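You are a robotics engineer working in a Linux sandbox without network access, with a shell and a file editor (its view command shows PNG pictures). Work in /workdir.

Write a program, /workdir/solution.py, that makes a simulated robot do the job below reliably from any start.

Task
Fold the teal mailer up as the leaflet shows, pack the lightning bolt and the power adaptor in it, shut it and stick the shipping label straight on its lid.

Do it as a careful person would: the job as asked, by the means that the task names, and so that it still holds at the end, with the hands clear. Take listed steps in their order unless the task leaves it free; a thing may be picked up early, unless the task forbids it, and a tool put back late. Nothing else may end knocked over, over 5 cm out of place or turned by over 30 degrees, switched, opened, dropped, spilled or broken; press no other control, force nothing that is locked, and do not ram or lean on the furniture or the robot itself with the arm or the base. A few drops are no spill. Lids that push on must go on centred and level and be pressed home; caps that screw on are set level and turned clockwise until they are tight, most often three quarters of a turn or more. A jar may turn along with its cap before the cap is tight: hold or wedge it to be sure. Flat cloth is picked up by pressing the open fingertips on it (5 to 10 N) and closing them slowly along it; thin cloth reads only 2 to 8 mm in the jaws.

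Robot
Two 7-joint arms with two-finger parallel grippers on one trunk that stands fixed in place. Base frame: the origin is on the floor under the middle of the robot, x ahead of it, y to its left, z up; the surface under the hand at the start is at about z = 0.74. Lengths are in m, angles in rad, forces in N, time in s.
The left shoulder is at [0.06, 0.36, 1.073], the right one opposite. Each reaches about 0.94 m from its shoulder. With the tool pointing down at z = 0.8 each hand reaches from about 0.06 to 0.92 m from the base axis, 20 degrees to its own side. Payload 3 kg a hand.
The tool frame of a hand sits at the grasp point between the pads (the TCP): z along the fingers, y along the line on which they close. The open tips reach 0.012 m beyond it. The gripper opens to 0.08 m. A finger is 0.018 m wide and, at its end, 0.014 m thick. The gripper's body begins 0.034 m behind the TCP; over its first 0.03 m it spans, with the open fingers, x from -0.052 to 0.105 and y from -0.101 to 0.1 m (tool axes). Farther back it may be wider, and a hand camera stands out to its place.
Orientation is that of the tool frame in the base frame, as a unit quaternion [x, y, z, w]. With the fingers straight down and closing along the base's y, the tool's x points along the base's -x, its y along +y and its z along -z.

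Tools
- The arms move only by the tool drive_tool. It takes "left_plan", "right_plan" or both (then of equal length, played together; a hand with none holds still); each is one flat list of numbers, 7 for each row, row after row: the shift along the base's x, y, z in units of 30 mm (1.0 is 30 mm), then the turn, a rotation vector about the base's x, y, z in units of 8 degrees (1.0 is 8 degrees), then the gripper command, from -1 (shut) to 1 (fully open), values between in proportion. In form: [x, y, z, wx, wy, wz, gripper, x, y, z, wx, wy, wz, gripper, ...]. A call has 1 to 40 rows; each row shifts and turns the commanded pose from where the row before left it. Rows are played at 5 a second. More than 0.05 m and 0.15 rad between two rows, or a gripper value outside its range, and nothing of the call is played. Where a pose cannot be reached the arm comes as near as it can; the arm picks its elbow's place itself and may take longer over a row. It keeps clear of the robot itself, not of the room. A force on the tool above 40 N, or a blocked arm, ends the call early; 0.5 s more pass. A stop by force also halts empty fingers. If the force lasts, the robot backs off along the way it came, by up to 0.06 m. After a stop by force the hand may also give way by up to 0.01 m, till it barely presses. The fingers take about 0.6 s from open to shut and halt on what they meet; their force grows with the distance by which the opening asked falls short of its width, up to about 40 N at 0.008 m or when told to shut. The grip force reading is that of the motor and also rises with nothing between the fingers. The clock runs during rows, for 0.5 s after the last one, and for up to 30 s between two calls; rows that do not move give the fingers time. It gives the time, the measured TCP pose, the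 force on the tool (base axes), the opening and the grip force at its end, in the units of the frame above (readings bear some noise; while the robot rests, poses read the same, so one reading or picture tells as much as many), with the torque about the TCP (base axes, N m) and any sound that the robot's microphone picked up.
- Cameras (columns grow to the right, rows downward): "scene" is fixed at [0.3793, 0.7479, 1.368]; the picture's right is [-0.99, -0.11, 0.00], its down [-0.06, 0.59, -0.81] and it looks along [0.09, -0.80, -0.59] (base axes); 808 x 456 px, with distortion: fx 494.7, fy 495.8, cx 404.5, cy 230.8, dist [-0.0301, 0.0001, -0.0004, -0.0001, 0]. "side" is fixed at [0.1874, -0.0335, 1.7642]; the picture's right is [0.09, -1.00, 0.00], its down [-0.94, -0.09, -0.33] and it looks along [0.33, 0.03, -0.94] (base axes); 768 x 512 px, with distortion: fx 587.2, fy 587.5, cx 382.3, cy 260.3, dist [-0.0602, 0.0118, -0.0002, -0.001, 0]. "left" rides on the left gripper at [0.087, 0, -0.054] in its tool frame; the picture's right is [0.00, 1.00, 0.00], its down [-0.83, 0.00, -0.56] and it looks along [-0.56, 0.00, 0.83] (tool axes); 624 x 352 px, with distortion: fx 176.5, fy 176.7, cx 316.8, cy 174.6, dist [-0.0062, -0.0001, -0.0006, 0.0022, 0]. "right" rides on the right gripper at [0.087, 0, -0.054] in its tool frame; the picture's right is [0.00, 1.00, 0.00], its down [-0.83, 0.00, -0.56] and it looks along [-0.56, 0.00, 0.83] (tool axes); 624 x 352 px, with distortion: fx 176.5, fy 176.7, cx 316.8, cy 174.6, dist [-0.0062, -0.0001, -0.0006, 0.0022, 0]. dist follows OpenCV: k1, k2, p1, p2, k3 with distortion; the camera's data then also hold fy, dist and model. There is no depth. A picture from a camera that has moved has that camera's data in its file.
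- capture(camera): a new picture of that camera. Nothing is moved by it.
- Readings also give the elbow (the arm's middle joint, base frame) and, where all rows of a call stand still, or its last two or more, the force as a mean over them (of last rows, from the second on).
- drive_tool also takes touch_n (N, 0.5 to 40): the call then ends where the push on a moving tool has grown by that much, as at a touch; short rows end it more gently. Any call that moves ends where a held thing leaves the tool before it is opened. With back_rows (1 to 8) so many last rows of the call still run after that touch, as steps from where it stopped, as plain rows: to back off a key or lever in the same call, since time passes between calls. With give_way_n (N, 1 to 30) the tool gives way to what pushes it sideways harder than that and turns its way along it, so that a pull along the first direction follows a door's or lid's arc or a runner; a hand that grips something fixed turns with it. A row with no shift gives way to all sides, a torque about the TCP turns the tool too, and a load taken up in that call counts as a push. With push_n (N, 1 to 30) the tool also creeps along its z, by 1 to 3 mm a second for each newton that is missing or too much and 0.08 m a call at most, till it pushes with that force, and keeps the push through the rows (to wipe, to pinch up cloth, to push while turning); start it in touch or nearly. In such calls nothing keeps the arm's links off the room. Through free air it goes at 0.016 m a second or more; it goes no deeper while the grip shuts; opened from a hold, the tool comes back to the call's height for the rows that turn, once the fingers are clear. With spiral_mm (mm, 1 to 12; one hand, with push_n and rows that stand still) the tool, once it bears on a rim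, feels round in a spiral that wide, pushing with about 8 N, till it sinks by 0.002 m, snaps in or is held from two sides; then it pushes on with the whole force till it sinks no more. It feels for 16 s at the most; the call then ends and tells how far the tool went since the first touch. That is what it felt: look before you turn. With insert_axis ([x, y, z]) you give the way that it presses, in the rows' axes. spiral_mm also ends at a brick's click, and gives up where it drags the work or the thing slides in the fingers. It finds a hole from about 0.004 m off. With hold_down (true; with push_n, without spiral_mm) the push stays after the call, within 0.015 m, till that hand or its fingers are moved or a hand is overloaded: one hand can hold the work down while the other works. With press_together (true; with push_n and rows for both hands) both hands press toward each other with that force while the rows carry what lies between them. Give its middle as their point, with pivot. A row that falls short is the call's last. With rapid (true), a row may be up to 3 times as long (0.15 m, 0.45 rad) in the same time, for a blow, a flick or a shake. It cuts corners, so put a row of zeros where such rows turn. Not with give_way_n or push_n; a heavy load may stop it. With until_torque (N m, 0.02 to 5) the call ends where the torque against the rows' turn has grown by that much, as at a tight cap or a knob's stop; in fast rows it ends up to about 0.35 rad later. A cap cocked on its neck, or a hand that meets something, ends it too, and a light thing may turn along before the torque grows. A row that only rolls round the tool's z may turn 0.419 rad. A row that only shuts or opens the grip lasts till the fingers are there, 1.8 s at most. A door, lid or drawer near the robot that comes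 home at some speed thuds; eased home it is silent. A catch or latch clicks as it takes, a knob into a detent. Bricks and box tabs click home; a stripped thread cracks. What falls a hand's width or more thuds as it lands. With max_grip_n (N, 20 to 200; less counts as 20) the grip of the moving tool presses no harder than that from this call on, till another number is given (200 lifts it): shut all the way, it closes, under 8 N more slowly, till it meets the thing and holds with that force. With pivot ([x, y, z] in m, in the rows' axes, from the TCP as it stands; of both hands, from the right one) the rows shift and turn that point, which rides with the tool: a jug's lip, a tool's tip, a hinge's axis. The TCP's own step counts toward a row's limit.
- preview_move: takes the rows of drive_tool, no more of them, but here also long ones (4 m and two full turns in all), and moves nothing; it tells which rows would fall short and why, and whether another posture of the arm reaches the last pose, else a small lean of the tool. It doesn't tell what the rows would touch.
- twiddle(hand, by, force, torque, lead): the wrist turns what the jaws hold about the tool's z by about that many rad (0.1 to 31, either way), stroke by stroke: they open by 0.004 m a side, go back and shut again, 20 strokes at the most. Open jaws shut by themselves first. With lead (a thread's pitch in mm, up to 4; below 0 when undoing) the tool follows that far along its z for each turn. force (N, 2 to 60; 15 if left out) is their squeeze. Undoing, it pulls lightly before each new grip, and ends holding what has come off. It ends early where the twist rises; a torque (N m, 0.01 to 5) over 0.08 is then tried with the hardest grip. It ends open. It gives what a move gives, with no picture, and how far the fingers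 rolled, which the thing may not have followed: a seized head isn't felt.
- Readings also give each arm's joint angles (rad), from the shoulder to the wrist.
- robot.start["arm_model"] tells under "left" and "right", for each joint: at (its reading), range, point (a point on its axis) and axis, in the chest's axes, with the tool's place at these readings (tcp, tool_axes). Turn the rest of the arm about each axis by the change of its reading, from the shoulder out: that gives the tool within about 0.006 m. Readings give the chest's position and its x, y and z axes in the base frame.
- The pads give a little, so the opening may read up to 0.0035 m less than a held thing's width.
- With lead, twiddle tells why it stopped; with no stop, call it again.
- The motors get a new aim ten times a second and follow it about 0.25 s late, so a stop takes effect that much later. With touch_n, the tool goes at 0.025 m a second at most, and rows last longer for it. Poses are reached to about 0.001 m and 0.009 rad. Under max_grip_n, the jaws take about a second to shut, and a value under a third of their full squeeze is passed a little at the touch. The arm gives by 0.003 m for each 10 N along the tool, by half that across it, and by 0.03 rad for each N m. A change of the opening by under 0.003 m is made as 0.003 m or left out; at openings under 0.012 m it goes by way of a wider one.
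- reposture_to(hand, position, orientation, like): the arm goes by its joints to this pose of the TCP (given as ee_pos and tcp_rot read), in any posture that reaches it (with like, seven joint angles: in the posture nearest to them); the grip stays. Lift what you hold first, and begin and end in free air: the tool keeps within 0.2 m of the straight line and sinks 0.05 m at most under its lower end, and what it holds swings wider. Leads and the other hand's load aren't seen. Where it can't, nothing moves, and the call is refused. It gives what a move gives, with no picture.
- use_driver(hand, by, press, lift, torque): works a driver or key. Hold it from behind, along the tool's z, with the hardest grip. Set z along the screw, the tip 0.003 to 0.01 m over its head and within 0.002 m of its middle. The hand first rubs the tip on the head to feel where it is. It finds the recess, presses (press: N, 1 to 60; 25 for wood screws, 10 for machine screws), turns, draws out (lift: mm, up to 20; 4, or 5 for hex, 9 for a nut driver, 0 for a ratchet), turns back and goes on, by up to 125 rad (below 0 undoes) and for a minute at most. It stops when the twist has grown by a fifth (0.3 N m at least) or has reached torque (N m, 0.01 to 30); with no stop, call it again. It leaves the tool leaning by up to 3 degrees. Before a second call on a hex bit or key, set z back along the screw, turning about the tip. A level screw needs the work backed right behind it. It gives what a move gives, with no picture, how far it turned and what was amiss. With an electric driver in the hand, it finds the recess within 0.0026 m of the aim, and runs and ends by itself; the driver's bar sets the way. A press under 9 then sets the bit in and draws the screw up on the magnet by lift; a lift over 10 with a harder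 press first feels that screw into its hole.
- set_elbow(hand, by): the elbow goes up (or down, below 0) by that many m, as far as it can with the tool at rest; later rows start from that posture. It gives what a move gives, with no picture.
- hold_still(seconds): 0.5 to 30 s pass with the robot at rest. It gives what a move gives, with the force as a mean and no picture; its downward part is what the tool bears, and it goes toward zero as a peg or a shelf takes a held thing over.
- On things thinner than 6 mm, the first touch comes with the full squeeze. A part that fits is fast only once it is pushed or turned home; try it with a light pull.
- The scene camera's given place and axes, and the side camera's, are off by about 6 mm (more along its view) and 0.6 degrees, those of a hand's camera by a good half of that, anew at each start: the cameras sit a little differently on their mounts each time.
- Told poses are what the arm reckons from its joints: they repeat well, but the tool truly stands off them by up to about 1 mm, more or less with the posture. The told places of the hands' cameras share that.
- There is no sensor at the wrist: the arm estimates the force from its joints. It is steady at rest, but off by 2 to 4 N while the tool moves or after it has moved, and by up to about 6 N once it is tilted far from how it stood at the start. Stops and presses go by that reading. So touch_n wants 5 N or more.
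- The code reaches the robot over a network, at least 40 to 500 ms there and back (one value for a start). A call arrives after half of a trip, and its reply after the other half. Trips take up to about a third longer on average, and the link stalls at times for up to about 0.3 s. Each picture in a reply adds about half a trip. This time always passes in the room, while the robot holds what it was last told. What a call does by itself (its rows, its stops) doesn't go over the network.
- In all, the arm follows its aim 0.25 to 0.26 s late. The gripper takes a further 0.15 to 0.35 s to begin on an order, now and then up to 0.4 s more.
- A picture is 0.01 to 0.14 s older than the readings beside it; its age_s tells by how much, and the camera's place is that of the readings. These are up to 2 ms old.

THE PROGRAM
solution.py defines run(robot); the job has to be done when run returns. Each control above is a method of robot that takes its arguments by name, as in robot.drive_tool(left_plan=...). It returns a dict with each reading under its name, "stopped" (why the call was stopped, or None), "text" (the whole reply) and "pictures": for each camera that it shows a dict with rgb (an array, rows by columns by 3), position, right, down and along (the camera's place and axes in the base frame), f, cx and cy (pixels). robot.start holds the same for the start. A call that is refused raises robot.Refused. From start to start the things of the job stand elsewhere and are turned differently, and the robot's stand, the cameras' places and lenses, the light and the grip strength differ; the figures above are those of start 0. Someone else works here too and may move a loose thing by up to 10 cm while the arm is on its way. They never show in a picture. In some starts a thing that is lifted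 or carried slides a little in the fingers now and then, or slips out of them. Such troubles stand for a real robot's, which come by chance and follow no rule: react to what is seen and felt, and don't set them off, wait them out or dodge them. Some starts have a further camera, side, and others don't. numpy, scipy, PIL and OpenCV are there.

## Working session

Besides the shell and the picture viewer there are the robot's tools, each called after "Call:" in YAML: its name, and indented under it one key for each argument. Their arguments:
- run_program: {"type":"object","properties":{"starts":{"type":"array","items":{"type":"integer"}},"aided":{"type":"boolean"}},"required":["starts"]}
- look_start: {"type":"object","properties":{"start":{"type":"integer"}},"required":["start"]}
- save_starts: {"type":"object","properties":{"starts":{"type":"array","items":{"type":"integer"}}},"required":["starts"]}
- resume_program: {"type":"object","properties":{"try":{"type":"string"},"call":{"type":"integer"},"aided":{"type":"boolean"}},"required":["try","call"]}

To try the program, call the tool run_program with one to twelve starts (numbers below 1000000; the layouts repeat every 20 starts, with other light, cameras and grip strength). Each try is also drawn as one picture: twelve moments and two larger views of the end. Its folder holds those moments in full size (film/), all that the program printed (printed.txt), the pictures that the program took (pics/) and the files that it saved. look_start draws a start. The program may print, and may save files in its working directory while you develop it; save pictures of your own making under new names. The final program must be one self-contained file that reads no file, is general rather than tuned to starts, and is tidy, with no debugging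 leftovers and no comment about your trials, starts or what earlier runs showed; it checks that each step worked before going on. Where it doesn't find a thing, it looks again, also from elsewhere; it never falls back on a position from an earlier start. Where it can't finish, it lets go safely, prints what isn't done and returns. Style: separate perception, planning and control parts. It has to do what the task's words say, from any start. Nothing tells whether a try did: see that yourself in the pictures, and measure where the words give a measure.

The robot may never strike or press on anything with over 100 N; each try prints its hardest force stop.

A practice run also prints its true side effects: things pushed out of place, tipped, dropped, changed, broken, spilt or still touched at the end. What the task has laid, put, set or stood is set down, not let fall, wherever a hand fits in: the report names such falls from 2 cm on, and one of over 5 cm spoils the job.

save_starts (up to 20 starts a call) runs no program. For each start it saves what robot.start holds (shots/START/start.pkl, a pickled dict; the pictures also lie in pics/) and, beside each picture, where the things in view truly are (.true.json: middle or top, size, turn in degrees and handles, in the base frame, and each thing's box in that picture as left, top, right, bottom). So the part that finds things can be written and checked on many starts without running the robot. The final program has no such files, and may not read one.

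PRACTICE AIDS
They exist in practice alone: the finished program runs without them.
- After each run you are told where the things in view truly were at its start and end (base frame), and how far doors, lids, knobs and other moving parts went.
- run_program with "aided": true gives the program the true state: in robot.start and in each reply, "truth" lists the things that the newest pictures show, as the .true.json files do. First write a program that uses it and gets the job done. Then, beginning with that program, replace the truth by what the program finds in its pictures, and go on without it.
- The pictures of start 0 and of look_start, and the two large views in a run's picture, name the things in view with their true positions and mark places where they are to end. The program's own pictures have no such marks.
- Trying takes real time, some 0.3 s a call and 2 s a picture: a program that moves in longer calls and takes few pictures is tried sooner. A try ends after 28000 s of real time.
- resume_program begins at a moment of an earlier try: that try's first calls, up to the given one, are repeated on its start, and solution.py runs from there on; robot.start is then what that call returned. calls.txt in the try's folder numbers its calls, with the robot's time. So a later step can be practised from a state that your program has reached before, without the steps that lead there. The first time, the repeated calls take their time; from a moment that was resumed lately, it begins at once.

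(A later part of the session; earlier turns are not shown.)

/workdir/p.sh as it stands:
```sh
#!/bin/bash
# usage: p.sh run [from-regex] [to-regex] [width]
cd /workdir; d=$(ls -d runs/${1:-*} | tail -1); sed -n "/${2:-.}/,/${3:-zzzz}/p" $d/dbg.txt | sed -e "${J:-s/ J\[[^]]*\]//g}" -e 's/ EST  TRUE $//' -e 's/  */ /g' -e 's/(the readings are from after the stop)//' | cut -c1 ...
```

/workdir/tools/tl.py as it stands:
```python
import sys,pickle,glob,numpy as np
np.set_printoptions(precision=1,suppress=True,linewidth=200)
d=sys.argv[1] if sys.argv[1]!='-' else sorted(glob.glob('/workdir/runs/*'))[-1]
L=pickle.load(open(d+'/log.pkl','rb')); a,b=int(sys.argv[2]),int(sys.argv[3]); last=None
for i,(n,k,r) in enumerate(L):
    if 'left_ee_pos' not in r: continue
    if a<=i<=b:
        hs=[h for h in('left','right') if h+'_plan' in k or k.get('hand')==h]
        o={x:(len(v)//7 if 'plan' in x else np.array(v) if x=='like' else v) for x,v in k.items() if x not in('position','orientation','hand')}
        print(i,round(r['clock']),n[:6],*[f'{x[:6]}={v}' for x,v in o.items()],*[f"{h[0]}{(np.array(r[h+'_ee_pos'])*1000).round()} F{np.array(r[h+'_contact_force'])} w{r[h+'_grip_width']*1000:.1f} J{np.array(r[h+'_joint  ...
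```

```bash
cd /workdir; python3 tools/tl.py runs/080_start10 268 296 | grep -v hold_s | cut -c1-130; ./p.sh '080_start10*' 'packing the light' 'packing the power' 130;  ./p.sh '080_start10*' 'making room' 'sliding|raising' 130; ./p.sh '080_start18*' 'making room' 'sliding|raising' 130;./p.sh '080_start5*' 'making room' 'sliding|raising' 130
```

```text
271 534 drive_ right_=14 left_p=14 l[ 390.  230. 1090.] F[-0.6 -0.9 -0.9] w0.0 J[-1.8  1.   2.3  2.6 -0.6  1.4  1. ] r[ 391. -229.
275 540 drive_ left_p=14 right_=14 l[ 471.  196. 1070.] F[ 0.6 -1.8 -0.4] w0.0 J[-1.4  1.3  2.   2.4 -1.   1.3 -0.5] r[ 473. -173.
276 541 drive_ left_p=1 l[ 471.  196. 1070.] F[ 0.3 -1.6 -0.6] w0.0 J[-1.4  1.3  2.   2.4 -1.   1.3 -0.5] 
277 547 repost like=[ 1.6 -1.  -1.2  2.5 -0.7  1.1 -0.7] l[ 475.  195. 1070.] F[-1.  -0.7  0.5] w0.0 J[ 1.6 -1.  -1.2  2.5 -0.6  1
278 549 drive_ left_p=5 l[439. 347. 912.] F[ 0.2 -1.5  0.2] w70.2 J[ 1.2 -0.7 -1.3  2.8 -0.9  0.7 -0.4] 
279 550 drive_ left_p=2 l[389. 347. 862.] F[-0.1 -0.8  0.6] w70.2 J[ 1.1 -0.5 -1.4  2.9 -1.   0.5 -0.4] 
282 555 drive_ left_p=3 l[320. 346. 793.] F[ 1.2 -0.2 -0.6] w70.2 J[-0.1  0.1  0.4  3.   1.5  0.  -2.2] 
285 558 drive_ left_p=4 l[310. 346. 758.] F[1.8 0.9 0.7] w70.2 J[ 0.1  0.3  0.2  2.8  2.2  0.  -3. ] 
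286 560 drive_ left_p=2 l[310. 346. 758.] F[1.7 0.9 1. ] w40.0 J[ 0.1  0.3  0.2  2.8  2.2  0.  -3. ] 
287 562 drive_ left_p=6 l[409. 346. 883.] F[ 0.  -0.3  0.6] w40.0 J[-0.5 -0.2  0.6  2.9  0.5  0.4 -1.4] 
288 564 drive_ left_p=6 l[405. 261. 882.] F[-0.9  0.   0.1] w40.0 J[-0.5 -0.3  0.9  2.9  0.6  0.4 -0.5] 
291 568 drive_ left_p=11 l[473.  31. 837.] F[-0.4 -1.8 -0.3] w40.0 J[-1.6 -0.5  2.3  2.3  0.7  0.5 -0.1] 
294 570 drive_ left_p=1 l[471.  34. 832.] F[ 0.4 -0.6  0. ] w40.0 J[-1.6 -0.5  2.4  2.3  0.7  0.4 -0.1] 
295 571 drive_ left_p=4 l[471.  34. 793.] F[-0.5 -0.6  0.7] w40.0 J[-1.7 -0.6  2.5  2.3  0.8  0.4 -0.2] 
296 572 drive_ left_p=4 touch_=7 l[471.  34. 777.] F[ 0.6 -0.6 -0.1] w40.0 J[-1.7 -0.6  2.5  2.3  0.9  0.4 -0.3] 
504 #253 ==== packing the lightning bolt 0:
510 #257 find lightning bolt 0: sup 0.83 at(310,346,-86) err(0.1,-0.4,1.0)
520 #263 hover 110: sup 0.80 at(310,345,-86) err(-0.2,-1.1,1.4)
522 #264 TROUBLE a hand fell short of its pose: l[-335.2 -117.2 89.5] w69.7 F[1. 0.6 1.3] r[185.1 1.4 330.3] w0.0 F[-0.9 -1.2 -1.2
529 #271 look: sup 0.94 at(472,11,-90) err(-1.6,1.0,-0.3) EST b=87 f=91 l=7 TRUE b=89 f=89 l=4
529 #271 ==== packing the lightning bolt 1:
534 #275 find lightning bolt 0: sup 0.85 at(310,346,-86) err(0.3,0.0,1.4)
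550 #282 hover 110: sup 0.80 at(310,345,-86) err(-0.3,-1.5,1.4)
555 #285 hover 40: sup 0.71 at(310,344,-86) err(-0.1,-1.6,1.0)
560 #287 gripped: l[-333.8 -164.1 18.2] w40.0 F[-0.9 1.7 1. ] box[1. 2. 1.] -90/0 b=89 f=89 l=4
564 #291 confirm: sup 0.92 at(472,12,-90) err(-1.5,2.5,-0.3) EST b=87 f=91 l=7 TRUE b=89 f=89 l=4
568 #294 held [ 2.2 -2.1 -2.2]: l[-20. 0.2 97.1] w40.0 F[ 1.8 -0.4 -0.3] sup 0.61 at(477,29,-45) err(4.7,-3.2,0.1)
572 #297 low: l[-22.9 -1.7 36.8] w40.0 F[ 0.6 0.6 -0.1] box[1. 2. 1.] -90/0 b=89 f=89 l=4
576 #302 packed: l[-20.1 -24.4 122.3] w70.0 F[0.1 0.2 0.3] sup 0.78 at(472,33,-45) err(2.2,-1.0,0.2)
585 #308 look: sup 0.90 at(472,11,-90) err(-1.8,1.1,-0.3) EST b=87 f=90 l=7 TRUE b=89 f=89 l=4
585 #308 ==== packing the power adaptor 0:
19 #16 ==== making room 0:
26 #20 find power adaptor 0: sup 0.87 at(510,252,-112) err(-0.2,-0.9,1.1)
26 #20 power adaptor to [660. 280. 740.] -90.0:
34 #25 hover 110: sup 0.95 at(510,252,-113) err(-0.1,-0.6,-0.4)
36 #28 hover 40: sup 0.29 at(393,213,-153) err(-201.7,-6.2,-35.9)
36 #28 TROUBLE the power adaptor is not where it was: l[-251. 180.8 52.8] w70.2 F[ 1.2 -0.2 1. ] r[234.2 72.2 349.2] w0.0 F[-1.5 -
44 #34 look: sup 1.00 at(323,6,-91) err(-0.8,1.4,-0.3)
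44 #34 ==== making room 1:
48 #38 find power adaptor 0: sup 0.90 at(594,218,-118) err(-0.8,-0.8,-1.3)
48 #38 power adaptor to [680. 280. 740.] -45.0:
57 #43 hover 110: sup 0.94 at(595,219,-117) err(-0.2,-0.3,-0.4)
59 #46 hover 40: sup 0.65 at(596,219,-117) err(0.9,0.1,-0.1)
63 #48 gripped: l[-221.7 267.8 21.5] w37.4 F[1.2 0. 0.5] box[1. 1. 1.] -91/0 
70 #52 low: l[-284.4 349.3 22.5] w37.4 F[ 0.7 0. -0.3] box[1. 1. 1.] -91/0 
76 #58 look: sup 1.00 at(323,6,-91) err(-0.6,1.4,-0.3)
76 #58 ==== raising the front wall 0:
90 #65 confirm: sup 0.86 at(324,6,-91) err(0.4,1.5,-0.3)
100 #70 in: r[ 28.1 -127.9 11.9] w0.0 F[-0.8 -5.4 2.4] l[-2.1 20.1 17.1] w39.8 F[-2.1 3.3 22.7] box[1. 1. 1.] -91/0 
102 #71 in: r[ 28. -127.7 11.9] w0.0 F[ 1.5 -11.9 3.6] l[-2.1 20.1 17.1] w39.8 F[-4.7 5.5 22.8] box[1. 1. 1.] -91/0 
105 #72 top: r[ 28. -104.7 59.7] w0.0 F[ 0.8 -9.6 3.8] l[-1.8 20.7 17.2] w39.8 F[-4. 6.5 22.2] box[1. 1. 1.] -91/0 f=51
114 #75 over: r[ 27.7 -51. 61.8] w0.0 F[-1.6 -5.1 2.2] l[-1.7 20.5 17.2] w39.8 F[-1.1 6.8 21.6] box[1. 1. 1.] -91/0 f=109
128 #83 look: sup 1.00 at(323,6,-91) err(-0.1,1.0,-0.0) EST f=60 TRUE f=61
128 #83 ==== raising the back wall 0:
128 #83 carry right (60, 0) [-0.8 1. 2.3 2.8 -1.2 1.5 0.6]:
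143 #92 confirm: sup 0.83 at(323,6,-91) err(0.3,1.2,-0.3) EST f=60 TRUE f=61
153 #95 carried: r[ 44.9 43.3 312.5] w2.4 F[ 1.3 -3. 2.4] box[-16. 127. 260.] -90/16 f=34
154 #96 swung: r[ 45.1 43.5 312.3] w2.4 F[ 0.9 -0.8 0.9] box[-15. 127. 259.] -90/17 f=34
158 #99 hanging [ 1.5 0.5 -2.3] [-89.9 -17.3 0.1 0.6] 0.94: l[-266.6 309.1 307.8] w80.0 F[ 0.2 -2.4 0. ] sup 0.94 at(452,20,-90) e
173 #103 125: l[-134. 139.6 372.1] w2.6 F[-0.9 2.6 1.4] r[ 45.5 43. 312.4] w2.4 F[ 2.2 -2.9 -1.6] box[-15. 125. 256.] -89/19 f=32 
191 #114 released: sup 0.48 at(443,20,-90) err(-0.7,0.6,0.3) EST b=57 f=60 TRUE b=56 f=61 l=3
195 #116 laid: r[ 60.6 -64.5 219.4] w59.8 F[-0.2 -2.9 0.2] l[-480.6 -21.2 340.2] w0.0 F[-0.5 -0.7 0.3] box[1. 3. 1.] -90/0 b=56 f=
202 #121 look: sup 0.98 at(444,20,-90) err(0.0,1.1,0.1) EST b=58 f=60 TRUE b=56 f=61 l=3
202 #121 ==== standing the walls up 0:
207 #125 confirm: sup 0.69 at(444,21,-90) err(-0.0,2.3,0.3) EST b=58 f=60 TRUE b=56 f=61 l=3
224 #130 over: l[-201.5 0.2 15. ] w79.6 F[-1.5 -3.1 19. ] r[29.1 21.8 43.7] w0.0 F[ 1.2 3.9 10.3] box[ 1. -2. 1.] -91/0 b=145 f=60
242 #134 over: l[-201.3 1.3 14.8] w79.6 F[ 0.7 0.1 18.5] r[ 28.8 -18.5 46. ] w0.0 F[-0.2 -7.6 9.3] box[1. 5. 1.] -89/0 b=80 f=144 
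255 #142 look: sup 0.94 at(447,20,-89) err(-0.7,1.1,-0.0) EST b=79 f=82 l=7 TRUE b=80 f=82 lbe=-4 l=5 rbe=-4
255 #142 ==== rolling the left side 0:
261 #147 confirm: sup 0.73 at(448,21,-89) err(-0.1,1.8,0.2) EST b=79 f=82 l=7 TRUE b=80 f=82 lbe=-4 l=5 rbe=-4
266 #149 holding: r[ 64.5 -60.8 53.2] w2.9 F[ 1.1 -0.9 1.4] box[ 1. -0. 2.] -89/0 b=79 f=85 lbe=-4 l=5 rbe=-4
277 #153 dwell: l[-65.8 -76. 50.7] w80.0 F[1. 1.9 0.4] box[ 1. -0. 2.] -90/0 b=75 f=85 lbe=-4 lfe=145 l=5 rbe=-4
289 #155 dwell: l[-111.2 31.5 44.8] w79.9 F[-1. -0.8 -0.1] box[1. 1. 2.] -90/0 b=71 f=85 lbe=154 lfe=82 l=5 rbe=-4
303 #164 ears [np.float64(0.0), np.float64(0.1)]: l[-283.7 -7.6 144.9] w0.0 F[ 0.1 -1.8 0. ] box[ 1. -0. 2.] -90/0 b=78 f=85 lfe=8
316 #169 raised: l[-114.4 -8. 103.3] w0.0 F[-0.2 -0.2 -0.8] box[ 1. -0. 2.] -90/0 b=77 f=85 li=4 lo=86 lt=5 l=5 rbe=-4 ri=5
323 #170 rolled: l[-86. 3.6 43.1] w15.6 F[-0.1 -4.5 15.7] box[2. 1. 2.] -91/0 b=78 f=85 li=112 lt=57 l=5 rbe=-4 ri=5
328 #171 press 8.4: l[-88.2 4.5 35.1] w9.9 F[-4.5 -0.2 20.7] box[2. 1. 2.] -91/0 b=81 f=85 li=122 lt=56 l=5 rbe=-4 ri=5
330 #172 open: l[-87.2 4.7 33.9] w15.0 F[-2.9 -1.6 24.4] box[2. 1. 2.] -91/0 b=82 f=85 li=110 lt=64 l=5 rbe=-4 ri=5
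336 #175 press 8.0: l[-89.7 5.5 33.7] w9.5 F[-3.1 -1.7 20.2] box[ 1. -0. 2.] -90/0 b=82 f=85 li=111 lt=69 l=5 rbe=-4 ri=5
339 #176 open: l[-88.4 5.6 33.6] w15.4 F[-1.1 -2.7 22.2] box[ 1. -0. 2.] -90/0 b=82 f=85 li=110 lt=69 l=5 rbe=-4 ri=5
345 #179 press 8.8: l[-89.6 4.6 37. ] w9.0 F[-4.1 -3.9 22.5] box[ 1. -0. 2.] -90/0 b=82 f=85 li=115 lt=64 l=5 rbe=-4 ri=5
347 #180 open: l[-88.4 5.2 33.4] w15.2 F[ 0.3 -2.7 21.2] box[ 1. -0. 2.] -90/0 b=82 f=85 li=105 lt=70 l=5 rbe=-4 ri=5
354 #183 press 7.6: l[-89.5 4.6 36.4] w8.8 F[-4.4 -1.8 22.4] box[ 1. -0. 2.] -90/0 b=82 f=85 li=115 lt=64 l=5 rbe=-4 ri=5
356 #184 open: l[-88.7 4.2 33.5] w15.0 F[-1.5 -1. 21.1] box[ 1. -0. 2.] -90/0 b=82 f=85 li=105 lt=70 l=5 rbe=-4 ri=5
364 #187 press 8.4: l[-89.2 4.8 32.8] w9.9 F[-4.1 -1. 23.2] box[ 1. -0. 2.] -90/0 b=83 f=85 li=103 lt=76 l=5 rbe=-4 ri=5
366 #188 open: l[-88. 4.8 31.6] w14.7 F[-2. -0.9 21. ] box[ 1. -0. 2.] -90/0 <heard: click, click> b=84 f=85 li=95 lt=85 l=5 rbe=-
383 #201 look: sup 0.93 at(474,20,-90) err(-0.7,0.9,0.2) EST b=87 f=87 lfe=84 l=4 TRUE b=88 f=87 l=3 rbe=-4
383 #201 ==== rolling the right side 0:
390 #207 confirm: sup 0.74 at(475,19,-90) err(-0.5,-0.1,0.1) EST b=87 f=87 l=4 TRUE b=88 f=87 l=3 rbe=-4
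395 #209 holding: l[-64.1 -61.4 53. ] w2.9 F[-0.1 -0.2 0.2] box[ 1. -0. 4.] -90/3 b=88 f=88 l=4 rbe=-4
410 #213 dwell: r[ 66.5 -74.7 50.1] w79.4 F[2.6 2.4 2.3] box[0. 1. 4.] -90/3 b=88 f=88 l=4 rbe=-4 rfe=146
422 #215 dwell: r[111.7 15.1 43.1] w79.4 F[ 1.2 -3.7 -0.1] box[-1. 2. 5.] -89/3 b=88 f=88 l=4 rbe=149 rfe=83
428 #220 ears [np.float64(0.0), np.float64(0.0)]: r[283.6 -8.9 144.5] w0.0 F[-1.4 -0.8 1.2] box[0. 1. 5.] -90/3 b=89 f=88 l=4 rbe=
441 #225 raised: r[114.6 -9.3 103. ] w0.0 F[1.3 1.4 0.6] box[0. 1. 5.] -90/3 b=89 f=88 l=4 ri=4 rt=5
449 #226 rolled: r[84.8 2. 45.1] w18.9 F[-3.1 -3.2 18.3] box[-1. 2. 1.] -89/0 b=89 f=85 l=4 ri=66 rt=96
453 #227 press 8.4: r[85.1 2. 45.2] w18.3 F[-1.1 -4.2 22.6] box[-1. 2. 1.] -89/0 b=89 f=85 l=4 ri=70
455 #228 open: r[85.2 2. 45.2] w18.3 F[-2.4 -3.9 20.3] box[-1. 2. 1.] -89/0 b=89 f=85 l=4 ri=71
462 #231 press 8.0: r[86.7 2.1 45.8] w16.7 F[-2.5 -9.7 23.1] box[0. 3. 1.] -89/0 b=89 f=84 l=4 ri=81 rt=84
464 #232 open: r[87.3 2.3 45.6] w17.6 F[-0.9 -8.4 22.2] box[0. 3. 1.] -89/0 b=89 f=84 l=4 ri=79
472 #235 press 8.8: r[88.6 3.6 44.9] w13.0 F[-0.8 -9.6 22.8] box[1. 3. 1.] -89/0 b=89 f=84 l=4 ri=101 rt=72
474 #236 open: r[89. 5.9 33.3] w16.3 F[-2.5 -6.9 23.8] box[1. 2. 2.] -90/0 b=89 f=85 l=4 ri=100 rt=73
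482 #239 press 7.6: r[90.1 5.7 33. ] w9.2 F[ 3.4 -6.8 22. ] box[0. 1. 2.] -90/0 <heard: click, click> b=89 f=85 l=4 ri=100 rt=80
484 #240 open: r[90. 6.1 31.6] w15.4 F[ 0.4 -4.4 21.7] box[0. 1. 2.] -90/0 b=89 f=85 l=4
504 #253 look: sup 0.90 at(473,11,-90) err(-1.5,1.0,-0.3) EST b=87 f=90 l=6 rbe=84 rfe=85 TRUE b=89 f=89 l=4
504 #253 ==== packing the lightning bolt 0:
510 #257 find lightning bolt 0: sup 0.83 at(310,346,-86) err(0.1,-0.4,1.0)
520 #263 hover 110: sup 0.80 at(310,345,-86) err(-0.2,-1.1,1.4)
522 #264 TROUBLE a hand fell short of its pose: l[-335.2 -117.2 89.5] w69.7 F[1. 0.6 1.3] r[185.1 1.4 330.3] w0.0 F[-0.9 -1.2 -1.2
529 #271 look: sup 0.94 at(472,11,-90) err(-1.6,1.0,-0.3) EST b=87 f=91 l=7 TRUE b=89 f=89 l=4
529 #271 ==== packing the lightning bolt 1:
534 #275 find lightning bolt 0: sup 0.85 at(310,346,-86) err(0.3,0.0,1.4)
550 #282 hover 110: sup 0.80 at(310,345,-86) err(-0.3,-1.5,1.4)
555 #285 hover 40: sup 0.71 at(310,344,-86) err(-0.1,-1.6,1.0)
560 #287 gripped: l[-333.8 -164.1 18.2] w40.0 F[-0.9 1.7 1. ] box[1. 2. 1.] -90/0 b=89 f=89 l=4
564 #291 confirm: sup 0.92 at(472,12,-90) err(-1.5,2.5,-0.3) EST b=87 f=91 l=7 TRUE b=89 f=89 l=4
568 #294 held [ 2.2 -2.1 -2.2]: l[-20. 0.2 97.1] w40.0 F[ 1.8 -0.4 -0.3] sup 0.61 at(477,29,-45) err(4.7,-3.2,0.1)
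572 #297 low: l[-22.9 -1.7 36.8] w40.0 F[ 0.6 0.6 -0.1] box[1. 2. 1.] -90/0 b=89 f=89 l=4
576 #302 packed: l[-20.1 -24.4 122.3] w70.0 F[0.1 0.2 0.3] sup 0.78 at(472,33,-45) err(2.2,-1.0,0.2)
585 #308 look: sup 0.90 at(472,11,-90) err(-1.8,1.1,-0.3) EST b=87 f=90 l=7 TRUE b=89 f=89 l=4
585 #308 ==== packing the power adaptor 0:
590 #312 find power adaptor 0: sup 0.41 at(681,280,-38) err(-0.1,-0.7,7.4)
594 #316 find power adaptor 1: sup 0.85 at(681,280,-47) err(-0.1,-1.0,-2.4)
604 #322 hover 110: sup 0.80 at(681,281,-45) err(0.1,-0.5,-0.3)
606 #325 hover 40: sup 0.61 at(681,280,-44) err(0.5,-0.7,0.8)
611 #327 gripped: l[-271.1 206.7 21.6] w37.4 F[ 0.7 0. -0.2] box[1. 2. 1.] -90/0 b=89 f=89 l=4
614 #331 confirm: sup 0.94 at(473,12,-90) err(-1.0,2.5,-0.3) EST b=87 f=90 l=7 TRUE b=89 f=89 l=4
618 #334 held [ 0.6 -0.4 -0.2]: l[40.3 -5.8 96.6] w37.4 F[-0.5 -0. 0.1] sup 0.60 at(468,-29,-0) err(1.6,0.6,0.6)
622 #337 low: l[40.1 -6.4 36.1] w37.4 F[-0.9 -0.5 -0.4] box[1. 2. 1.] -90/0 b=89 f=89 l=4
626 #342 packed: l[ 39.8 -31.3 121.7] w70.4 F[-0.3 0.3 -0.2] sup 0.56 at(487,-30,-1) err(21.9,-0.0,0.5)
633 #347 look: sup 0.89 at(472,8,-90) err(-1.2,1.1,0.0) EST b=86 f=91 l=8 TRUE b=89 f=89 l=4
633 #347 ==== creasing the tuck flap 0:
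643 #353 confirm: sup 0.75 at(472,9,-90) err(-1.4,1.8,-0.2) EST b=86 f=91 l=8 TRUE b=89 f=89 l=4
666 #359 tuck: l[-64.1 14.8 147.3] w2.6 F[ 2.5 -4. 1.3] r[ 47.8 -102.6 74. ] w80.0 F[ 2.1 2. 21.2] box[2. 5. 2.] -93/0 b=89 f=89 l
683 #369 look: sup 0.84 at(475,7,-93) err(-1.0,0.9,-0.7) EST b=87 f=90 l=9 t=66 TRUE b=90 f=89 lw=-15 l=5 t=66
683 #369 ==== creasing the left wing 0:
688 #373 confirm: sup 0.74 at(475,8,-93) err(-1.2,1.6,-0.8) EST b=87 f=90 l=9 t=66 TRUE b=90 f=89 lw=-15 l=5 t=66
712 #382 wing: l[-85.5 -1.9 134.9] w46.2 F[-1.6 -0.7 -0.8] r[ 49.1 -103.6 73.7] w80.0 F[ 2.9 0.2 21.6] box[2. 2. 1.] -92/0 b=90 f=
725 #393 look: sup 0.87 at(477,6,-92) err(-0.4,0.9,-0.4) EST b=88 f=91 lw=54 l=8 t=65 TRUE b=90 f=90 lw=54 l=4 t=66
725 #393 ==== creasing the right wing 0:
732 #397 confirm: sup 0.73 at(477,5,-92) err(-0.2,-0.5,-0.4) EST b=88 f=91 lw=54 l=8 t=65 TRUE b=90 f=90 lw=54 l=4 t=66
751 #404 TROUBLE stopped in row 3 (left hand): the force on the tool passed its limit at 40 N : l[ -48.6 -103.5 74.7] w80.0 F[ 1. 
765 #416 look: sup 0.87 at(476,10,-93) err(0.3,0.3,-0.2) EST b=88 f=92 lw=54 l=8 rw=36 t=65 TRUE b=90 f=91 lw=54 l=4 rw=33 t=65
765 #416 ==== creasing the right wing 1:
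772 #420 confirm: sup 0.69 at(477,9,-93) err(0.7,-0.9,-0.2) EST b=88 f=92 lw=54 l=8 rw=36 t=65 TRUE b=90 f=91 lw=54 l=4 rw=33 t=65
796 #429 wing: r[ 85.8 -1.9 133.6] w46.2 F[0.9 0.3 0.7] l[ -48.8 -103.4 73.7] w80.0 F[-3.6 -0.5 22.4] box[2. 2. 2.] -93/0 b=90 f=9
810 #440 look: sup 0.86 at(477,9,-94) err(0.0,0.6,-0.7) EST b=88 f=91 lw=54 l=7 rw=58 t=65 TRUE b=90 f=90 lw=53 l=4 rw=57 t=65
810 #440 ==== squaring the wings 0:
822 #445 confirm: sup 0.73 at(479,9,-93) err(1.6,1.0,-0.2) EST b=88 f=91 lw=54 l=7 rw=58 t=65 TRUE b=90 f=90 lw=53 l=4 rw=57 t=65
833 #448 flat: l[-67.8 50.3 140.1] w11.2 F[ 0.3 -0.6 0.5] r[ 70.2 49.3 139.2] w11.2 F[-0.7 -0.2 0. ] box[ 3. -2. 1.] -94/0 b=90 f=
850 #457 look: sup 0.90 at(479,8,-95) err(-0.2,0.7,-0.7) EST b=88 f=91 lw=94 l=5 rw=93 t=64 TRUE b=90 f=90 lw=94 l=3 rw=95 t=65
850 #457 ==== shutting the lid 0:
861 #463 confirm: sup 0.84 at(477,7,-95) err(-1.9,0.5,-0.6) EST b=88 f=91 lw=94 l=5 rw=93 t=64 TRUE b=90 f=90 lw=94 l=3 rw=95 t=65
872 #465 tucked: r[ -0.2 -13. 88. ] w68.6 F[-2.7 0.3 7.9] box[-0. -3. 1.] -95/0 b=91 f=90 lw=94 l=60 rw=94 t=119
874 #466 down: r[ 0.1 -18. 82.7] w79.9 F[ 0.3 -0.9 11.4] box[-0. -3. 1.] -95/0 b=91 f=89 lw=94 l=88 rw=94 t=92
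878 #468 pressed: r[ -0.1 -35.5 74.5] w0.0 F[-1.3 -2.3 9.4] box[ 0. -4. 1.] -95/0 b=91 f=89 lw=94 l=91 rw=94 t=88
883 #473 look: sup 0.90 at(477,8,-95) err(1.9,0.5,0.1) EST b=92 f=88 lw=94 l=120 rw=93 t=104 TRUE b=91 f=89 lw=94 l=91 rw=94 t=88
883 #473 ==== laying the label on 0:
883 #473 label heading 0 0.19 [-1.7 1. 2. 2.8 -1.9 1.2 0.2]:
889 #477 label [-0. 1.7 0. ] [-113.8 0. 0. ]: sup 1.00 at(478,-295,-114) err(0.4,1.2,0.2)
891 #480 label [ 0.4 -0.5 0. ] [-114. 0. 0.]: sup 0.88 at(478,-295,-114) err(-0.2,1.0,0.0)
< truncated lines 161-314 >
...] w0.0 F[-0.4 -0.2 2.2] box[-0. 2. 1.] -91/0 b=91 f=89 l
17 #15 ==== making room 0:
25 #19 find lightning bolt 0: sup 0.52 at(520,300,-191) err(-1.1,0.8,2.5)
29 #23 find lightning bolt 1: sup 0.72 at(522,297,-12) err(0.9,-2.3,0.7)
29 #23 lightning bolt to [700. 340. 740.] 0.0:
39 #28 hover 110: sup 0.92 at(523,297,-11) err(2.2,-2.5,2.1)
42 #31 hover 40: sup 0.00 at(823,499,9) err(350.2,272.0,16.1)
42 #31 TROUBLE the lightning bolt is not where it was: l[-267.1 -147. 53.2] w70.2 F[ 1.1 -0.5 0.1] r[362.3 150. 349.1] w0.0 F[-0.7
50 #37 look: sup 1.00 at(540,-8,-115) err(-0.4,-0.9,0.6)
50 #37 ==== making room 1:
55 #41 find lightning bolt 0: sup 0.58 at(473,226,-7) err(0.2,-0.6,0.4)
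55 #41 lightning bolt to [700. 340. 740.] 0.0:
66 #46 hover 110: sup 0.88 at(476,225,-6) err(3.2,-2.2,1.3)
69 #49 hover 40: sup 0.63 at(475,225,-6) err(1.9,-2.2,1.1)
73 #51 gripped: l[-181.1 -159.6 18.4] w39.9 F[ 0.6 -0.7 -0.3] box[-1. -0. 1.] -116/0 
80 #55 low: l[-380.9 -5.1 18.6] w39.9 F[-0.6 -0.2 0.4] box[-1. -0. 1.] -116/0 
87 #61 look: sup 1.00 at(540,-8,-115) err(-0.4,-1.0,0.6)
87 #61 ==== raising the front wall 0:
94 #66 confirm: sup 0.94 at(539,-8,-115) err(-0.6,-1.4,0.5)
105 #71 in: l[ -28.2 -128.8 12.4] w0.0 F[ -2.6 -10.3 1.2] r[-0.9 19.5 17.5] w40.0 F[ 6. 2.1 19.1] box[-1. -0. 1.] -116/0 
106 #72 in: l[ -28.2 -128.6 12.4] w0.0 F[ -2.4 -14.1 1.9] r[-1. 19.7 17.6] w40.0 F[ 3.2 5.3 18. ] box[-1. -0. 1.] -116/0 
109 #73 top: l[ -27.5 -106.5 61. ] w0.0 F[ -5.2 -12.6 7.5] r[-1.1 20.1 17.3] w40.0 F[ 2.9 6. 17.5] box[-1. -0. 1.] -116/0 f=49
119 #76 over: l[-27.4 -51. 61.6] w0.0 F[ 0.9 -3.8 1.3] r[-1.2 19.8 17.2] w40.0 F[ 3. 5.3 18. ] box[-1. -0. 1.] -116/0 f=110
126 #82 look: sup 1.00 at(540,-8,-115) err(-0.4,-0.9,0.6) EST f=61 TRUE f=62
126 #82 ==== raising the back wall 0:
126 #82 carry left (60, 0) [-1.2 1.3 1.9 2.6 -1.6 1.2 -0.5]:
137 #90 confirm: sup 0.87 at(539,-9,-115) err(-0.9,-1.7,0.9) EST f=61 TRUE f=62
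148 #93 carried: l[ -5.5 -195. 313.9] w2.5 F[ 1.5 0.1 -1.4] box[ 12. -93. 261.] -90/17 f=34
148 #93 swung: l[ -5.5 -195. 313.9] w2.5 F[ 1.5 0.1 -1.4] box[ 12. -93. 261.] -90/17 f=34
152 #96 hanging [ 2.1 0.5 -0.4] [-90. -16.1 -0.3 -0.1] 0.90: r[155.8 181.1 308.1] w80.0 F[ 3.5 -0.3 1.2] sup 0.90 at(452,20,-90) e
167 #100 125: l[ -5.6 -195.1 313.5] w2.5 F[ 2.2 0. -1.7] r[112. -30.9 374.7] w2.5 F[1.5 2.3 1.3] box[ 12. -93. 259.] -90/17 f=34 l
186 #111 released: sup 0.57 at(480,11,-90) err(-1.0,-1.2,0.3) EST b=57 f=61 TRUE b=57 f=62 l=3
191 #113 laid: l[-60.6 -63.6 221. ] w60.4 F[ 0.3 0.2 -2.1] r[480.2 -54.2 340. ] w0.0 F[-0.7 -0.5 0.7] box[-2. 6. 1.] -90/0 b=57 f=
198 #118 look: sup 0.98 at(481,10,-90) err(-0.1,-1.7,0.5) EST b=59 f=61 TRUE b=57 f=62 l=3
198 #118 ==== standing the walls up 0:
203 #122 confirm: sup 0.79 at(481,11,-90) err(0.0,-0.9,0.4) EST b=59 f=61 TRUE b=57 f=62 l=3
220 #127 over: l[-203.2 1.3 15.1] w79.8 F[-2.1 -1.9 18.3] r[29.8 22. 44.1] w0.0 F[0.4 4.1 8. ] box[-1. -3. 1.] -91/0 b=144 f=61 lb
239 #131 over: l[-203. 1.9 15.2] w80.0 F[-0.3 0.6 17.4] r[ 29.9 -19.5 45.8] w0.0 F[-0.9 -4.7 9. ] box[-1. 3. 1.] -89/0 b=80 f=144 
248 #138 look: sup 0.93 at(483,9,-89) err(-0.2,-1.8,-0.1) EST b=79 f=82 l=8 TRUE b=80 f=82 lbe=-3 lfe=-4 l=6 rbe=-3 rfe=-4
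248 #138 ==== rolling the left side 0:
254 #143 confirm: sup 0.65 at(483,10,-89) err(-0.3,-1.1,-0.1) EST b=79 f=82 l=8 TRUE b=80 f=82 lbe=-3 lfe=-4 l=6 rbe=-3 rfe=-4
259 #145 holding: r[ 64.5 -60.9 52.7] w2.9 F[-0.3 0.3 1.8] box[-2. 0. 2.] -89/0 b=79 f=85 lbe=-3 lfe=-4 l=6 rbe=-3 rfe=-4
270 #149 dwell: l[-65.7 -75.4 51. ] w79.6 F[-0.5 1. -0.3] box[-2. 1. 2.] -90/0 b=76 f=85 lbe=-3 lfe=148 l=6 rbe=-3 rfe=-4
282 #151 dwell: l[-110.2 32. 45. ] w79.3 F[-0.7 -0.1 0.1] box[-1. 2. 2.] -91/0 b=71 f=84 lbe=154 lfe=84 l=6 rbe=-3 rfe=-4
297 #160 ears [np.float64(0.0), np.float64(0.1)]: l[-282.7 -7.4 145.1] w0.0 F[ 1.4 0.3 -2.6] box[-2. 1. 2.] -90/0 b=78 f=84 lfe=84
310 #165 raised: l[-114. -7.2 102.8] w0.0 F[-1.1 -1.2 -0.8] box[-2. 1. 2.] -90/0 b=77 f=85 li=4 lt=5 l=5 rbe=-3 rfe=-4 ri=6
318 #166 rolled: l[-85.2 4. 44.8] w17.5 F[ 0.5 -2.6 17.9] box[1. 3. 2.] -92/0 b=78 f=84 li=111 lt=55 l=5 rbe=-3 rfe=-4 ri=6
323 #167 press 8.4: l[-88.6 5. 36.4] w9.2 F[-6.2 -2.3 18.7] box[1. 3. 2.] -91/0 b=81 f=84 li=120 lt=59 l=5 rbe=-3 rfe=-4 ri=6
325 #168 open: l[-87.1 4.5 34.2] w15.1 F[-3.5 -2.6 21.7] box[0. 3. 2.] -91/0 b=82 f=84 li=108 lt=65 l=5 rbe=-3 rfe=-4 ri=6
332 #171 press 8.0: l[-90. 4.9 34.2] w9.3 F[-6.3 -2.8 21.7] box[0. 2. 2.] -91/0 b=82 f=84 li=113 lt=67 l=5 rbe=-3 rfe=-4 ri=6
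334 #172 open: l[-89. 5.1 33.8] w15.3 F[-4.9 -3.5 21.6] box[0. 2. 2.] -91/0 b=82 f=84 li=109 lt=69 l=5 rbe=-3 rfe=-4 ri=6
342 #175 press 8.8: l[-89.9 4.8 33.7] w10.3 F[-7. -3.8 23.5] box[-1. 1. 2.] -90/0 b=82 f=85 li=110 lt=69 l=5 rbe=-3 rfe=-4 ri=6
345 #176 open: l[-89.2 5.1 33.8] w15.3 F[-3.6 -3. 22.6] box[-1. 1. 2.] -91/0 b=82 f=85 li=110 lt=69 l=5 rbe=-3 rfe=-4 ri=6
352 #179 press 7.6: l[-90.3 4.8 33.9] w9.2 F[-5.4 -2.4 21.6] box[0. 1. 2.] -90/0 b=82 f=85 li=111 lt=69 l=5 rbe=-3 rfe=-4 ri=6
355 #180 open: l[-89.5 4.9 33.6] w15.1 F[-5.8 -1.5 20.2] box[-1. 1. 2.] -90/0 b=82 f=85 li=110 lt=69 l=5 rbe=-3 rfe=-4 ri=6
362 #183 press 8.4: l[-90.1 5.1 34. ] w9.2 F[-5.9 -2.3 21.1] box[0. 1. 2.] -90/0 b=82 f=85 li=110 lt=70 l=5 rbe=-3 rfe=-4 ri=6
365 #184 open: l[-89.1 5.8 33.8] w15.1 F[-5.8 -1.3 23.4] box[0. 1. 2.] -91/0 b=82 f=85 li=110 lt=69 l=5 rbe=-3 rfe=-4 ri=6
371 #187 press 9.2: l[-89.7 4.8 33.7] w10.6 F[-6.4 -2.1 22.1] box[-1. 1. 2.] -90/0 b=82 f=85 li=109 lt=69 l=5 rbe=-3 rfe=-4 ri=6
374 #188 open: l[-89.4 4.9 33.6] w14.5 F[-5.3 -0.7 23.8] box[-1. 1. 2.] -90/0 b=82 f=85 li=109 lt=69 l=5 rbe=-3 rfe=-4 ri=6
380 #191 press 8.4: l[-90.4 4.8 34. ] w9.2 F[-6.6 -2.3 21.5] box[-1. 1. 2.] -90/0 b=82 f=85 li=111 lt=69 l=5 rbe=-3 rfe=-4 ri=6
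383 #192 open: l[-89.6 4.8 33.6] w15.1 F[-4. 0. 19.1] box[-1. 1. 2.] -90/0 b=82 f=85 li=110 lt=69 l=5 rbe=-3 rfe=-4 ri=6
390 #195 press 8.0: l[-90.8 5.4 34. ] w9.2 F[-5. -3.7 23.6] box[-1. 1. 2.] -90/0 b=82 f=85 li=111 lt=69 l=5 rbe=-3 rfe=-4 ri=6
393 #196 open: l[-90. 5.3 33.8] w15.1 F[-3.7 -1.4 20.6] box[-1. 1. 2.] -91/0 b=82 f=85 li=110 lt=69 l=5 rbe=-3 rfe=-4 ri=6
400 #199 press 8.8: l[-89.8 5.1 34.1] w10.0 F[-4.9 -2.5 21.9] box[-1. 1. 2.] -90/0 b=82 f=85 li=110 lt=69 l=5 rbe=-3 rfe=-4 ri=6
403 #200 open: l[-89.2 5.2 33.6] w15.1 F[-4.7 -1.1 20.5] box[-1. 1. 1.] -90/0 b=82 f=85 li=110 lt=69 l=5 rbe=-3 rfe=-4 ri=6
410 #203 press 7.6: l[-90.2 4.7 33.9] w9.2 F[-6.5 -2.5 21.4] box[-1. 1. 2.] -90/0 b=82 f=85 li=111 lt=69 l=5 rbe=-3 rfe=-4 ri=6
412 #204 open: l[-88.8 5. 32.3] w15.1 F[-4.3 -1.2 20.4] box[-1. 1. 2.] -90/0 <heard: click, click> b=83 f=85 li=98 lt=82 l=5 rbe=-
430 #217 look: sup 0.88 at(475,9,-90) err(-0.1,-4.1,0.2) EST b=86 f=87 lfe=81 lo=84 l=6 TRUE b=88 f=87 l=4 rbe=-3 rfe=-4
430 #217 ==== rolling the right side 0:
439 #223 confirm: sup 0.68 at(475,10,-90) err(0.0,-3.1,0.1) EST b=86 f=87 l=6 TRUE b=88 f=87 l=4 rbe=-3 rfe=-4
444 #225 holding: l[-64.4 -59.5 53.7] w2.9 F[-0.9 -0.5 -1.8] box[-4. 2. 4.] -90/2 b=88 f=88 l=4 rbe=-3 rfe=-4
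455 #229 dwell: r[ 66.2 -73.9 50.2] w80.0 F[-0.3 1.7 1.1] box[-4. 0. 3.] -90/2 b=88 f=88 l=4 rbe=-3 rfe=141
467 #231 dwell: r[110.7 15.5 43.5] w80.0 F[-1. -0.7 0.9] box[-5. 2. 4.] -89/3 b=88 f=88 l=4 rbe=144 rfe=80
474 #236 ears [np.float64(0.0), np.float64(0.0)]: r[282.9 -7.8 145.6] w0.0 F[1. 0.6 0.9] box[-4. 1. 4.] -90/3 b=89 f=88 l=4 rbe=82
486 #241 raised: r[114.3 -8.6 103.1] w0.0 F[2. 1.5 1.2] box[-5. 1. 4.] -90/2 b=89 f=87 l=4 ri=4 ro=83 rt=5
494 #242 rolled: r[81.9 2.7 45.3] w19.2 F[-11.3 -1.2 19.7] box[-3. 1. 1.] -90/0 b=89 f=86 l=4 ri=63 rt=98
498 #243 press 8.4: r[82.5 2.6 45.4] w18.4 F[-9.7 0.4 21.9] box[-3. 1. 1.] -90/0 b=89 f=85 l=4 ri=67 rt=95
500 #244 open: r[82.5 2.7 45.5] w18.7 F[-8.7 -1.6 22.2] box[-3. 1. 1.] -90/0 b=89 f=85 l=4 ri=68 rt=95
508 #247 press 8.0: r[86.5 2.4 46.1] w14.7 F[-8.2 -6.3 22.3] box[-1. 1. 1.] -90/0 b=89 f=85 l=4 rt=79
510 #248 open: r[86.2 4.2 33.4] w16.6 F[-13.6 0. 17.6] box[0. 0. 1.] -91/0 b=89 f=85 l=4 ri=94 rt=76
517 #251 press 8.8: r[88.7 4.4 33. ] w9.2 F[ 3.4 1. 21.9] box[-1. 0. 2.] -90/0 b=89 f=86 l=4 ri=102 rt=79
520 #252 open: r[88. 4.4 31.7] w15.1 F[ 2. -0. 21.9] box[-1. 0. 2.] -90/0 <heard: click, click> b=89 f=86 l=4
538 #265 look: sup 0.85 at(473,8,-90) err(-0.1,-0.8,0.8) EST b=87 f=89 l=7 rbe=107 rt=85 TRUE b=89 f=89 l=4
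538 #265 ==== packing the lightning bolt 0:
545 #269 find lightning bolt 0: sup 0.48 at(683,-583,-4) err(-16.3,-923.2,-3.5)
550 #273 find lightning bolt 1: sup 0.75 at(701,340,-179) err(2.0,-0.4,0.7)
562 #279 hover 110: sup 0.86 at(702,338,2) err(3.1,-2.2,2.2)
565 #282 hover 40: sup 0.63 at(701,338,2) err(2.4,-1.9,2.0)
569 #284 gripped: l[-327.6 227.2 19. ] w39.9 F[-0.5 -0.2 -0.2] box[-1. 0. 1.] -91/0 b=89 f=89 l=4
573 #288 confirm: sup 0.92 at(474,10,-91) err(0.5,1.1,0.5) EST b=87 f=89 l=7 TRUE b=89 f=89 l=4
577 #291 held [ 5.6 -6.5 -2.5]: l[-18. 1.3 98.4] w39.9 F[-0.4 -1.2 -1.2] sup 0.62 at(481,22,-44) err(5.5,-5.3,0.6)
582 #294 low: l[-25.1 -4.5 38. ] w39.9 F[-0.4 -1.3 -1.8] box[-1. 0. 1.] -91/0 b=89 f=89 l=4
587 #299 packed: l[-18.5 -24. 123.1] w69.9 F[ 1.4 0.9 -1.5] sup 0.67 at(471,30,-44) err(1.8,-4.0,1.0)
593 #304 look: sup 0.82 at(472,8,-90) err(-0.7,-1.3,0.7) EST b=86 f=90 l=8 TRUE b=89 f=89 l=4
593 #304 ==== packing the power adaptor 0:
599 #308 find power adaptor 0: sup 0.42 at(662,252,-185) err(-4.1,-2.0,2.6)
602 #312 find power adaptor 1: sup 0.83 at(666,255,-11) err(0.2,1.4,-2.6)
613 #318 hover 110: sup 0.80 at(667,252,-6) err(1.2,-1.9,1.5)
616 #321 hover 40: sup 0.56 at(668,252,-6) err(1.8,-1.6,1.6)
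621 #323 gripped: l[-243.8 193.2 23.4] w37.4 F[-0.9 -0.2 -0.2] box[-1. 1. 1.] -91/0 b=89 f=89 l=4
624 #327 confirm: sup 0.96 at(473,10,-91) err(-0.1,0.8,0.5) EST b=86 f=90 l=8 TRUE b=89 f=89 l=4
629 #330 held [ 0.2 -6.3 -1.1]: l[42.3 -6.4 98.4] w37.4 F[-0.7 -1.4 -1. ] sup 0.45 at(467,-39,-5) err(2.2,-4.5,-4.2)
634 #333 low: l[36.6 -6.7 37.7] w37.4 F[-0.1 -0. -0.1] box[-1. 1. 1.] -91/0 b=89 f=89 l=4
638 #338 packed: l[ 42.5 -31.1 122.8] w70.3 F[-0.2 -0.4 -1.7] sup 0.52 at(484,-32,-0) err(19.4,-1.9,0.9)
645 #343 look: sup 0.89 at(472,6,-90) err(-0.7,-1.2,0.9) EST b=87 f=89 l=8 TRUE b=89 f=89 l=4
645 #343 ==== creasing the tuck flap 0:
656 #349 confirm: sup 0.66 at(472,7,-90) err(-0.9,0.4,0.6) EST b=87 f=89 l=8 TRUE b=89 f=89 l=4
679 #355 tuck: l[-63.6 15.1 147.9] w2.7 F[ 4.4 -4.4 -3.7] r[ 49.2 -102.2 74.3] w80.0 F[ 0.3 1.1 22.5] box[1. 5. 2.] -93/1 b=89 f=9
697 #365 look: sup 0.77 at(475,4,-93) err(-0.2,-1.4,-0.0) EST b=87 f=89 l=8 t=70 TRUE b=90 f=89 lw=-16 l=5 t=67
697 #365 ==== creasing the left wing 0:
703 #369 confirm: sup 0.66 at(475,6,-93) err(-0.3,1.0,-0.5) EST b=87 f=89 l=8 t=70 TRUE b=90 f=89 lw=-16 l=5 t=67
727 #378 wing: l[-84.9 -1.9 133.9] w46.2 F[-2.4 -0.7 -2.9] r[ 49.8 -103.4 74.4] w80.0 F[ 0.8 -0.2 20.6] box[-1. 3. 1.] -93/0 b=90 
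740 #389 look: sup 0.85 at(477,3,-92) err(0.5,-1.3,0.7) EST b=88 f=91 lw=54 l=7 t=66 TRUE b=90 f=90 lw=56 l=4 t=66
740 #389 ==== creasing the right wing 0:
747 #393 confirm: sup 0.59 at(477,2,-92) err(0.1,-2.3,0.5) EST b=88 f=91 lw=54 l=7 t=66 TRUE b=90 f=90 lw=56 l=4 t=66
773 #402 wing: r[ 85.1 -2.1 134.6] w46.2 F[3.5 1.8 0.8] l[ -49.2 -103.7 73.7] w80.0 F[-1.6 -0.5 21.7] box[1. 2. 2.] -92/0 b=90 f=9
787 #413 look: sup 0.81 at(479,2,-92) err(0.8,-1.4,0.4) EST b=88 f=91 lw=54 l=7 rw=53 t=66 TRUE b=90 f=90 lw=56 l=4 rw=55 t=66
787 #413 ==== squaring the wings 0:
800 #418 confirm: sup 0.71 at(480,1,-92) err(1.7,-1.8,-0.0) EST b=88 f=91 lw=54 l=7 rw=53 t=66 TRUE b=90 f=90 lw=56 l=4 rw=55 t=66
812 #421 flat: l[-71.2 48.6 140.3] w11.5 F[ 0.5 -0.7 -4. ] r[ 69.1 49.6 139.6] w11.2 F[2.3 0.6 1.7] box[-3. -3. 1.] -92/0 b=90 f=9
829 #430 look: sup 0.86 at(482,7,-92) err(-0.1,-1.3,-0.3) EST b=87 f=91 lw=90 l=8 rw=91 t=65 TRUE b=90 f=90 lw=94 l=3 rw=92 t=66
829 #430 ==== shutting the lid 0:
839 #436 confirm: sup 0.86 at(480,6,-92) err(-1.6,-1.6,-0.4) EST b=87 f=91 lw=90 l=8 rw=91 t=65 TRUE b=90 f=90 lw=94 l=3 rw=92 t=6
850 #438 tucked: r[ -0.6 -12.7 89.1] w67.9 F[-0.3 -0.3 10.2] box[-1. -2. 1.] -92/0 b=91 f=90 lw=94 l=60 rw=92 t=119
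852 #439 down: r[ 0.1 -17.7 83.2] w80.0 F[ 0.2 2.2 12.5] box[-1. -2. 1.] -92/0 b=91 f=89 lw=94 l=86 rw=92 t=93
857 #441 pressed: r[ 0.3 -34.9 74.8] w0.0 F[ 1.7 0.4 11.2] box[-1. -3. 1.] -92/0 b=91 f=89 lw=94 l=91 rw=92 t=88
861 #446 look: sup 0.92 at(480,6,-92) err(0.9,-1.5,-0.3) EST b=90 f=89 lw=90 l=120 rw=91 t=89 TRUE b=91 f=89 lw=94 l=91 rw=92 t=88
861 #446 ==== laying the label on 0:
861 #446 label heading 0 0.21 [-0.6 0.7 1.1 1.7 -1.7 1.1 0.2]:
869 #450 label [-0.1 4.1 0. ] [-126.8 0. 0. ]: sup 1.00 at(764,-258,-127) err(1.4,0.5,0.2)
871 #453 label [ 0. -0.2 0. ] [-126.7 0. 0. ]: sup 0.85 at(764,-258,-127) err(1.2,0.6,0.3)
877 #454 at label: r[235.7 267. 94.4] w26.0 F[-4.6 -1.5 1.9] box[-1. -1. 1.] -92/0 b=91 f=89 lw=94 l=91 rw=92 t=88
878 #455 pinched: r[235.4 266.9 94.8] w0.3 F[-3.9 -0.8 1.2] box[-1. -1. 1.] -92/0 b=91 f=89 lw=94 l=91 rw=92 t=88
885 #459 label [-30. 11.3 0. ] [-118.7 0. 0. ]: sup 0.00 at(791,-241,-119) err(-0.8,38.9,8.3)
885 #461 confirm: sup 0.96 at(479,6,-92) err(0.2,-2.2,-0.3) EST b=90 f=89 lw=90 l=120 rw=91 t=89 TRUE b=91 f=89 lw=94 l=91 rw=92 t
890 #464 label [ 0.4 -1.7 -1. ] [-91.3 -46.3 -0.4]: sup 0.73 at(489,-17,-91) err(2.0,0.7,1.7)
890 #464 HELD 1 [ 1.2 -1.5 -4. ] 46 -93.0: r[ 24.4 -21. 184.8] w0.3 F[-2.1 -0.4 1.8] box[-1. -1. 1.] -92/0 b=91 f=89 lw=94 l=91 rw
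898 #465 laid: r[ 25.4 -39. 91.6] w0.3 F[-1.4 1.2 0.7] box[-1. -1. 1.] -92/0 b=91 f=89 lw=94 l=91 rw=92 t=88
906 #467 pinned: r[ 24.9 -38.3 91.4] w0.3 F[0.3 2.9 0.4] l[21.1 34.2 80.3] w0.0 F[-2.7 -3.6 9.6] box[-1. -1. 1.] -92/0 b=91 f=89 l
920 #475 look: sup 0.91 at(480,6,-92) err(0.6,-1.5,-0.4) EST b=90 f=89 lw=90 l=114 rw=91 t=89 TRUE b=91 f=89 lw=94 l=92 rw=92 t=88
920 #475 ==== pressing the label on 0:
920 #478 label [ 3.7 -3.7 0. ] [-91.2 0. 0. ]: sup 0.96 at(475,-20,-91) err(0.7,-2.0,1.8)
929 #481 dab: r[12. 28. 77.8] w0.0 F[0.1 0. 6.5] box[-1. -1. 1.] -92/0 b=91 f=89 lw=94 l=92 rw=92 t=88
933 #484 dab: r[42.3 28.9 77.9] w0.0 F[ 0. -0.7 7.5] box[-1. -1. 1.] -92/0 b=91 f=89 lw=94 l=92 rw=92 t=88
938 #487 dab: r[10.2 6.9 77.1] w0.0 F[ 1.3 -0.1 7.8] box[-1. -1. 1.] -92/0 b=91 f=89 lw=94 l=92 rw=92 t=88
942 #490 dab: r[42.3 7.8 77.2] w0.0 F[ 1.9 -1.7 8. ] box[-1. -1. 1.] -92/0 b=91 f=89 lw=94 l=92 rw=92 t=88
947 #493 dab: r[ 10.7 -15.2 76. ] w0.0 F[0.9 1.1 7.9] box[-1. -1. 1.] -92/0 b=91 f=89 lw=94 l=92 rw=92 t=88
951 #496 dab: r[ 42.9 -13.6 76.2] w0.0 F[1.5 0.1 7.3] box[-1. -1. 1.] -92/0 b=91 f=89 lw=94 l=92 rw=92 t=88
956 #499 dab: r[ 11.1 -36.1 75.3] w0.0 F[ 0.1 -0.3 7.8] box[-1. -1. 1.] -92/0 b=91 f=89 lw=94 l=92 rw=92 t=88
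960 #502 dab: r[ 43.7 -35.4 75.3] w0.0 F[-0.7 0.3 6.8] box[-1. -1. 1.] -92/0 b=91 f=89 lw=94 l=92 rw=92 t=88
964 #507 look: sup 0.85 at(480,7,-92) err(0.6,-1.5,-0.3) EST b=90 f=90 lw=90 l=114 rw=91 t=89 TRUE b=91 f=89 lw=94 l=92 rw=92 t=88
964 #507 end: l[-184.6 -7.8 330.2] w0.0 F[-0.4 0.6 -1.6] r[185.1 6.8 330.1] w0.0 F[-0.5 0.5 0.7] box[-1. -1. 1.] -92/0 b=91 f=89 l
```

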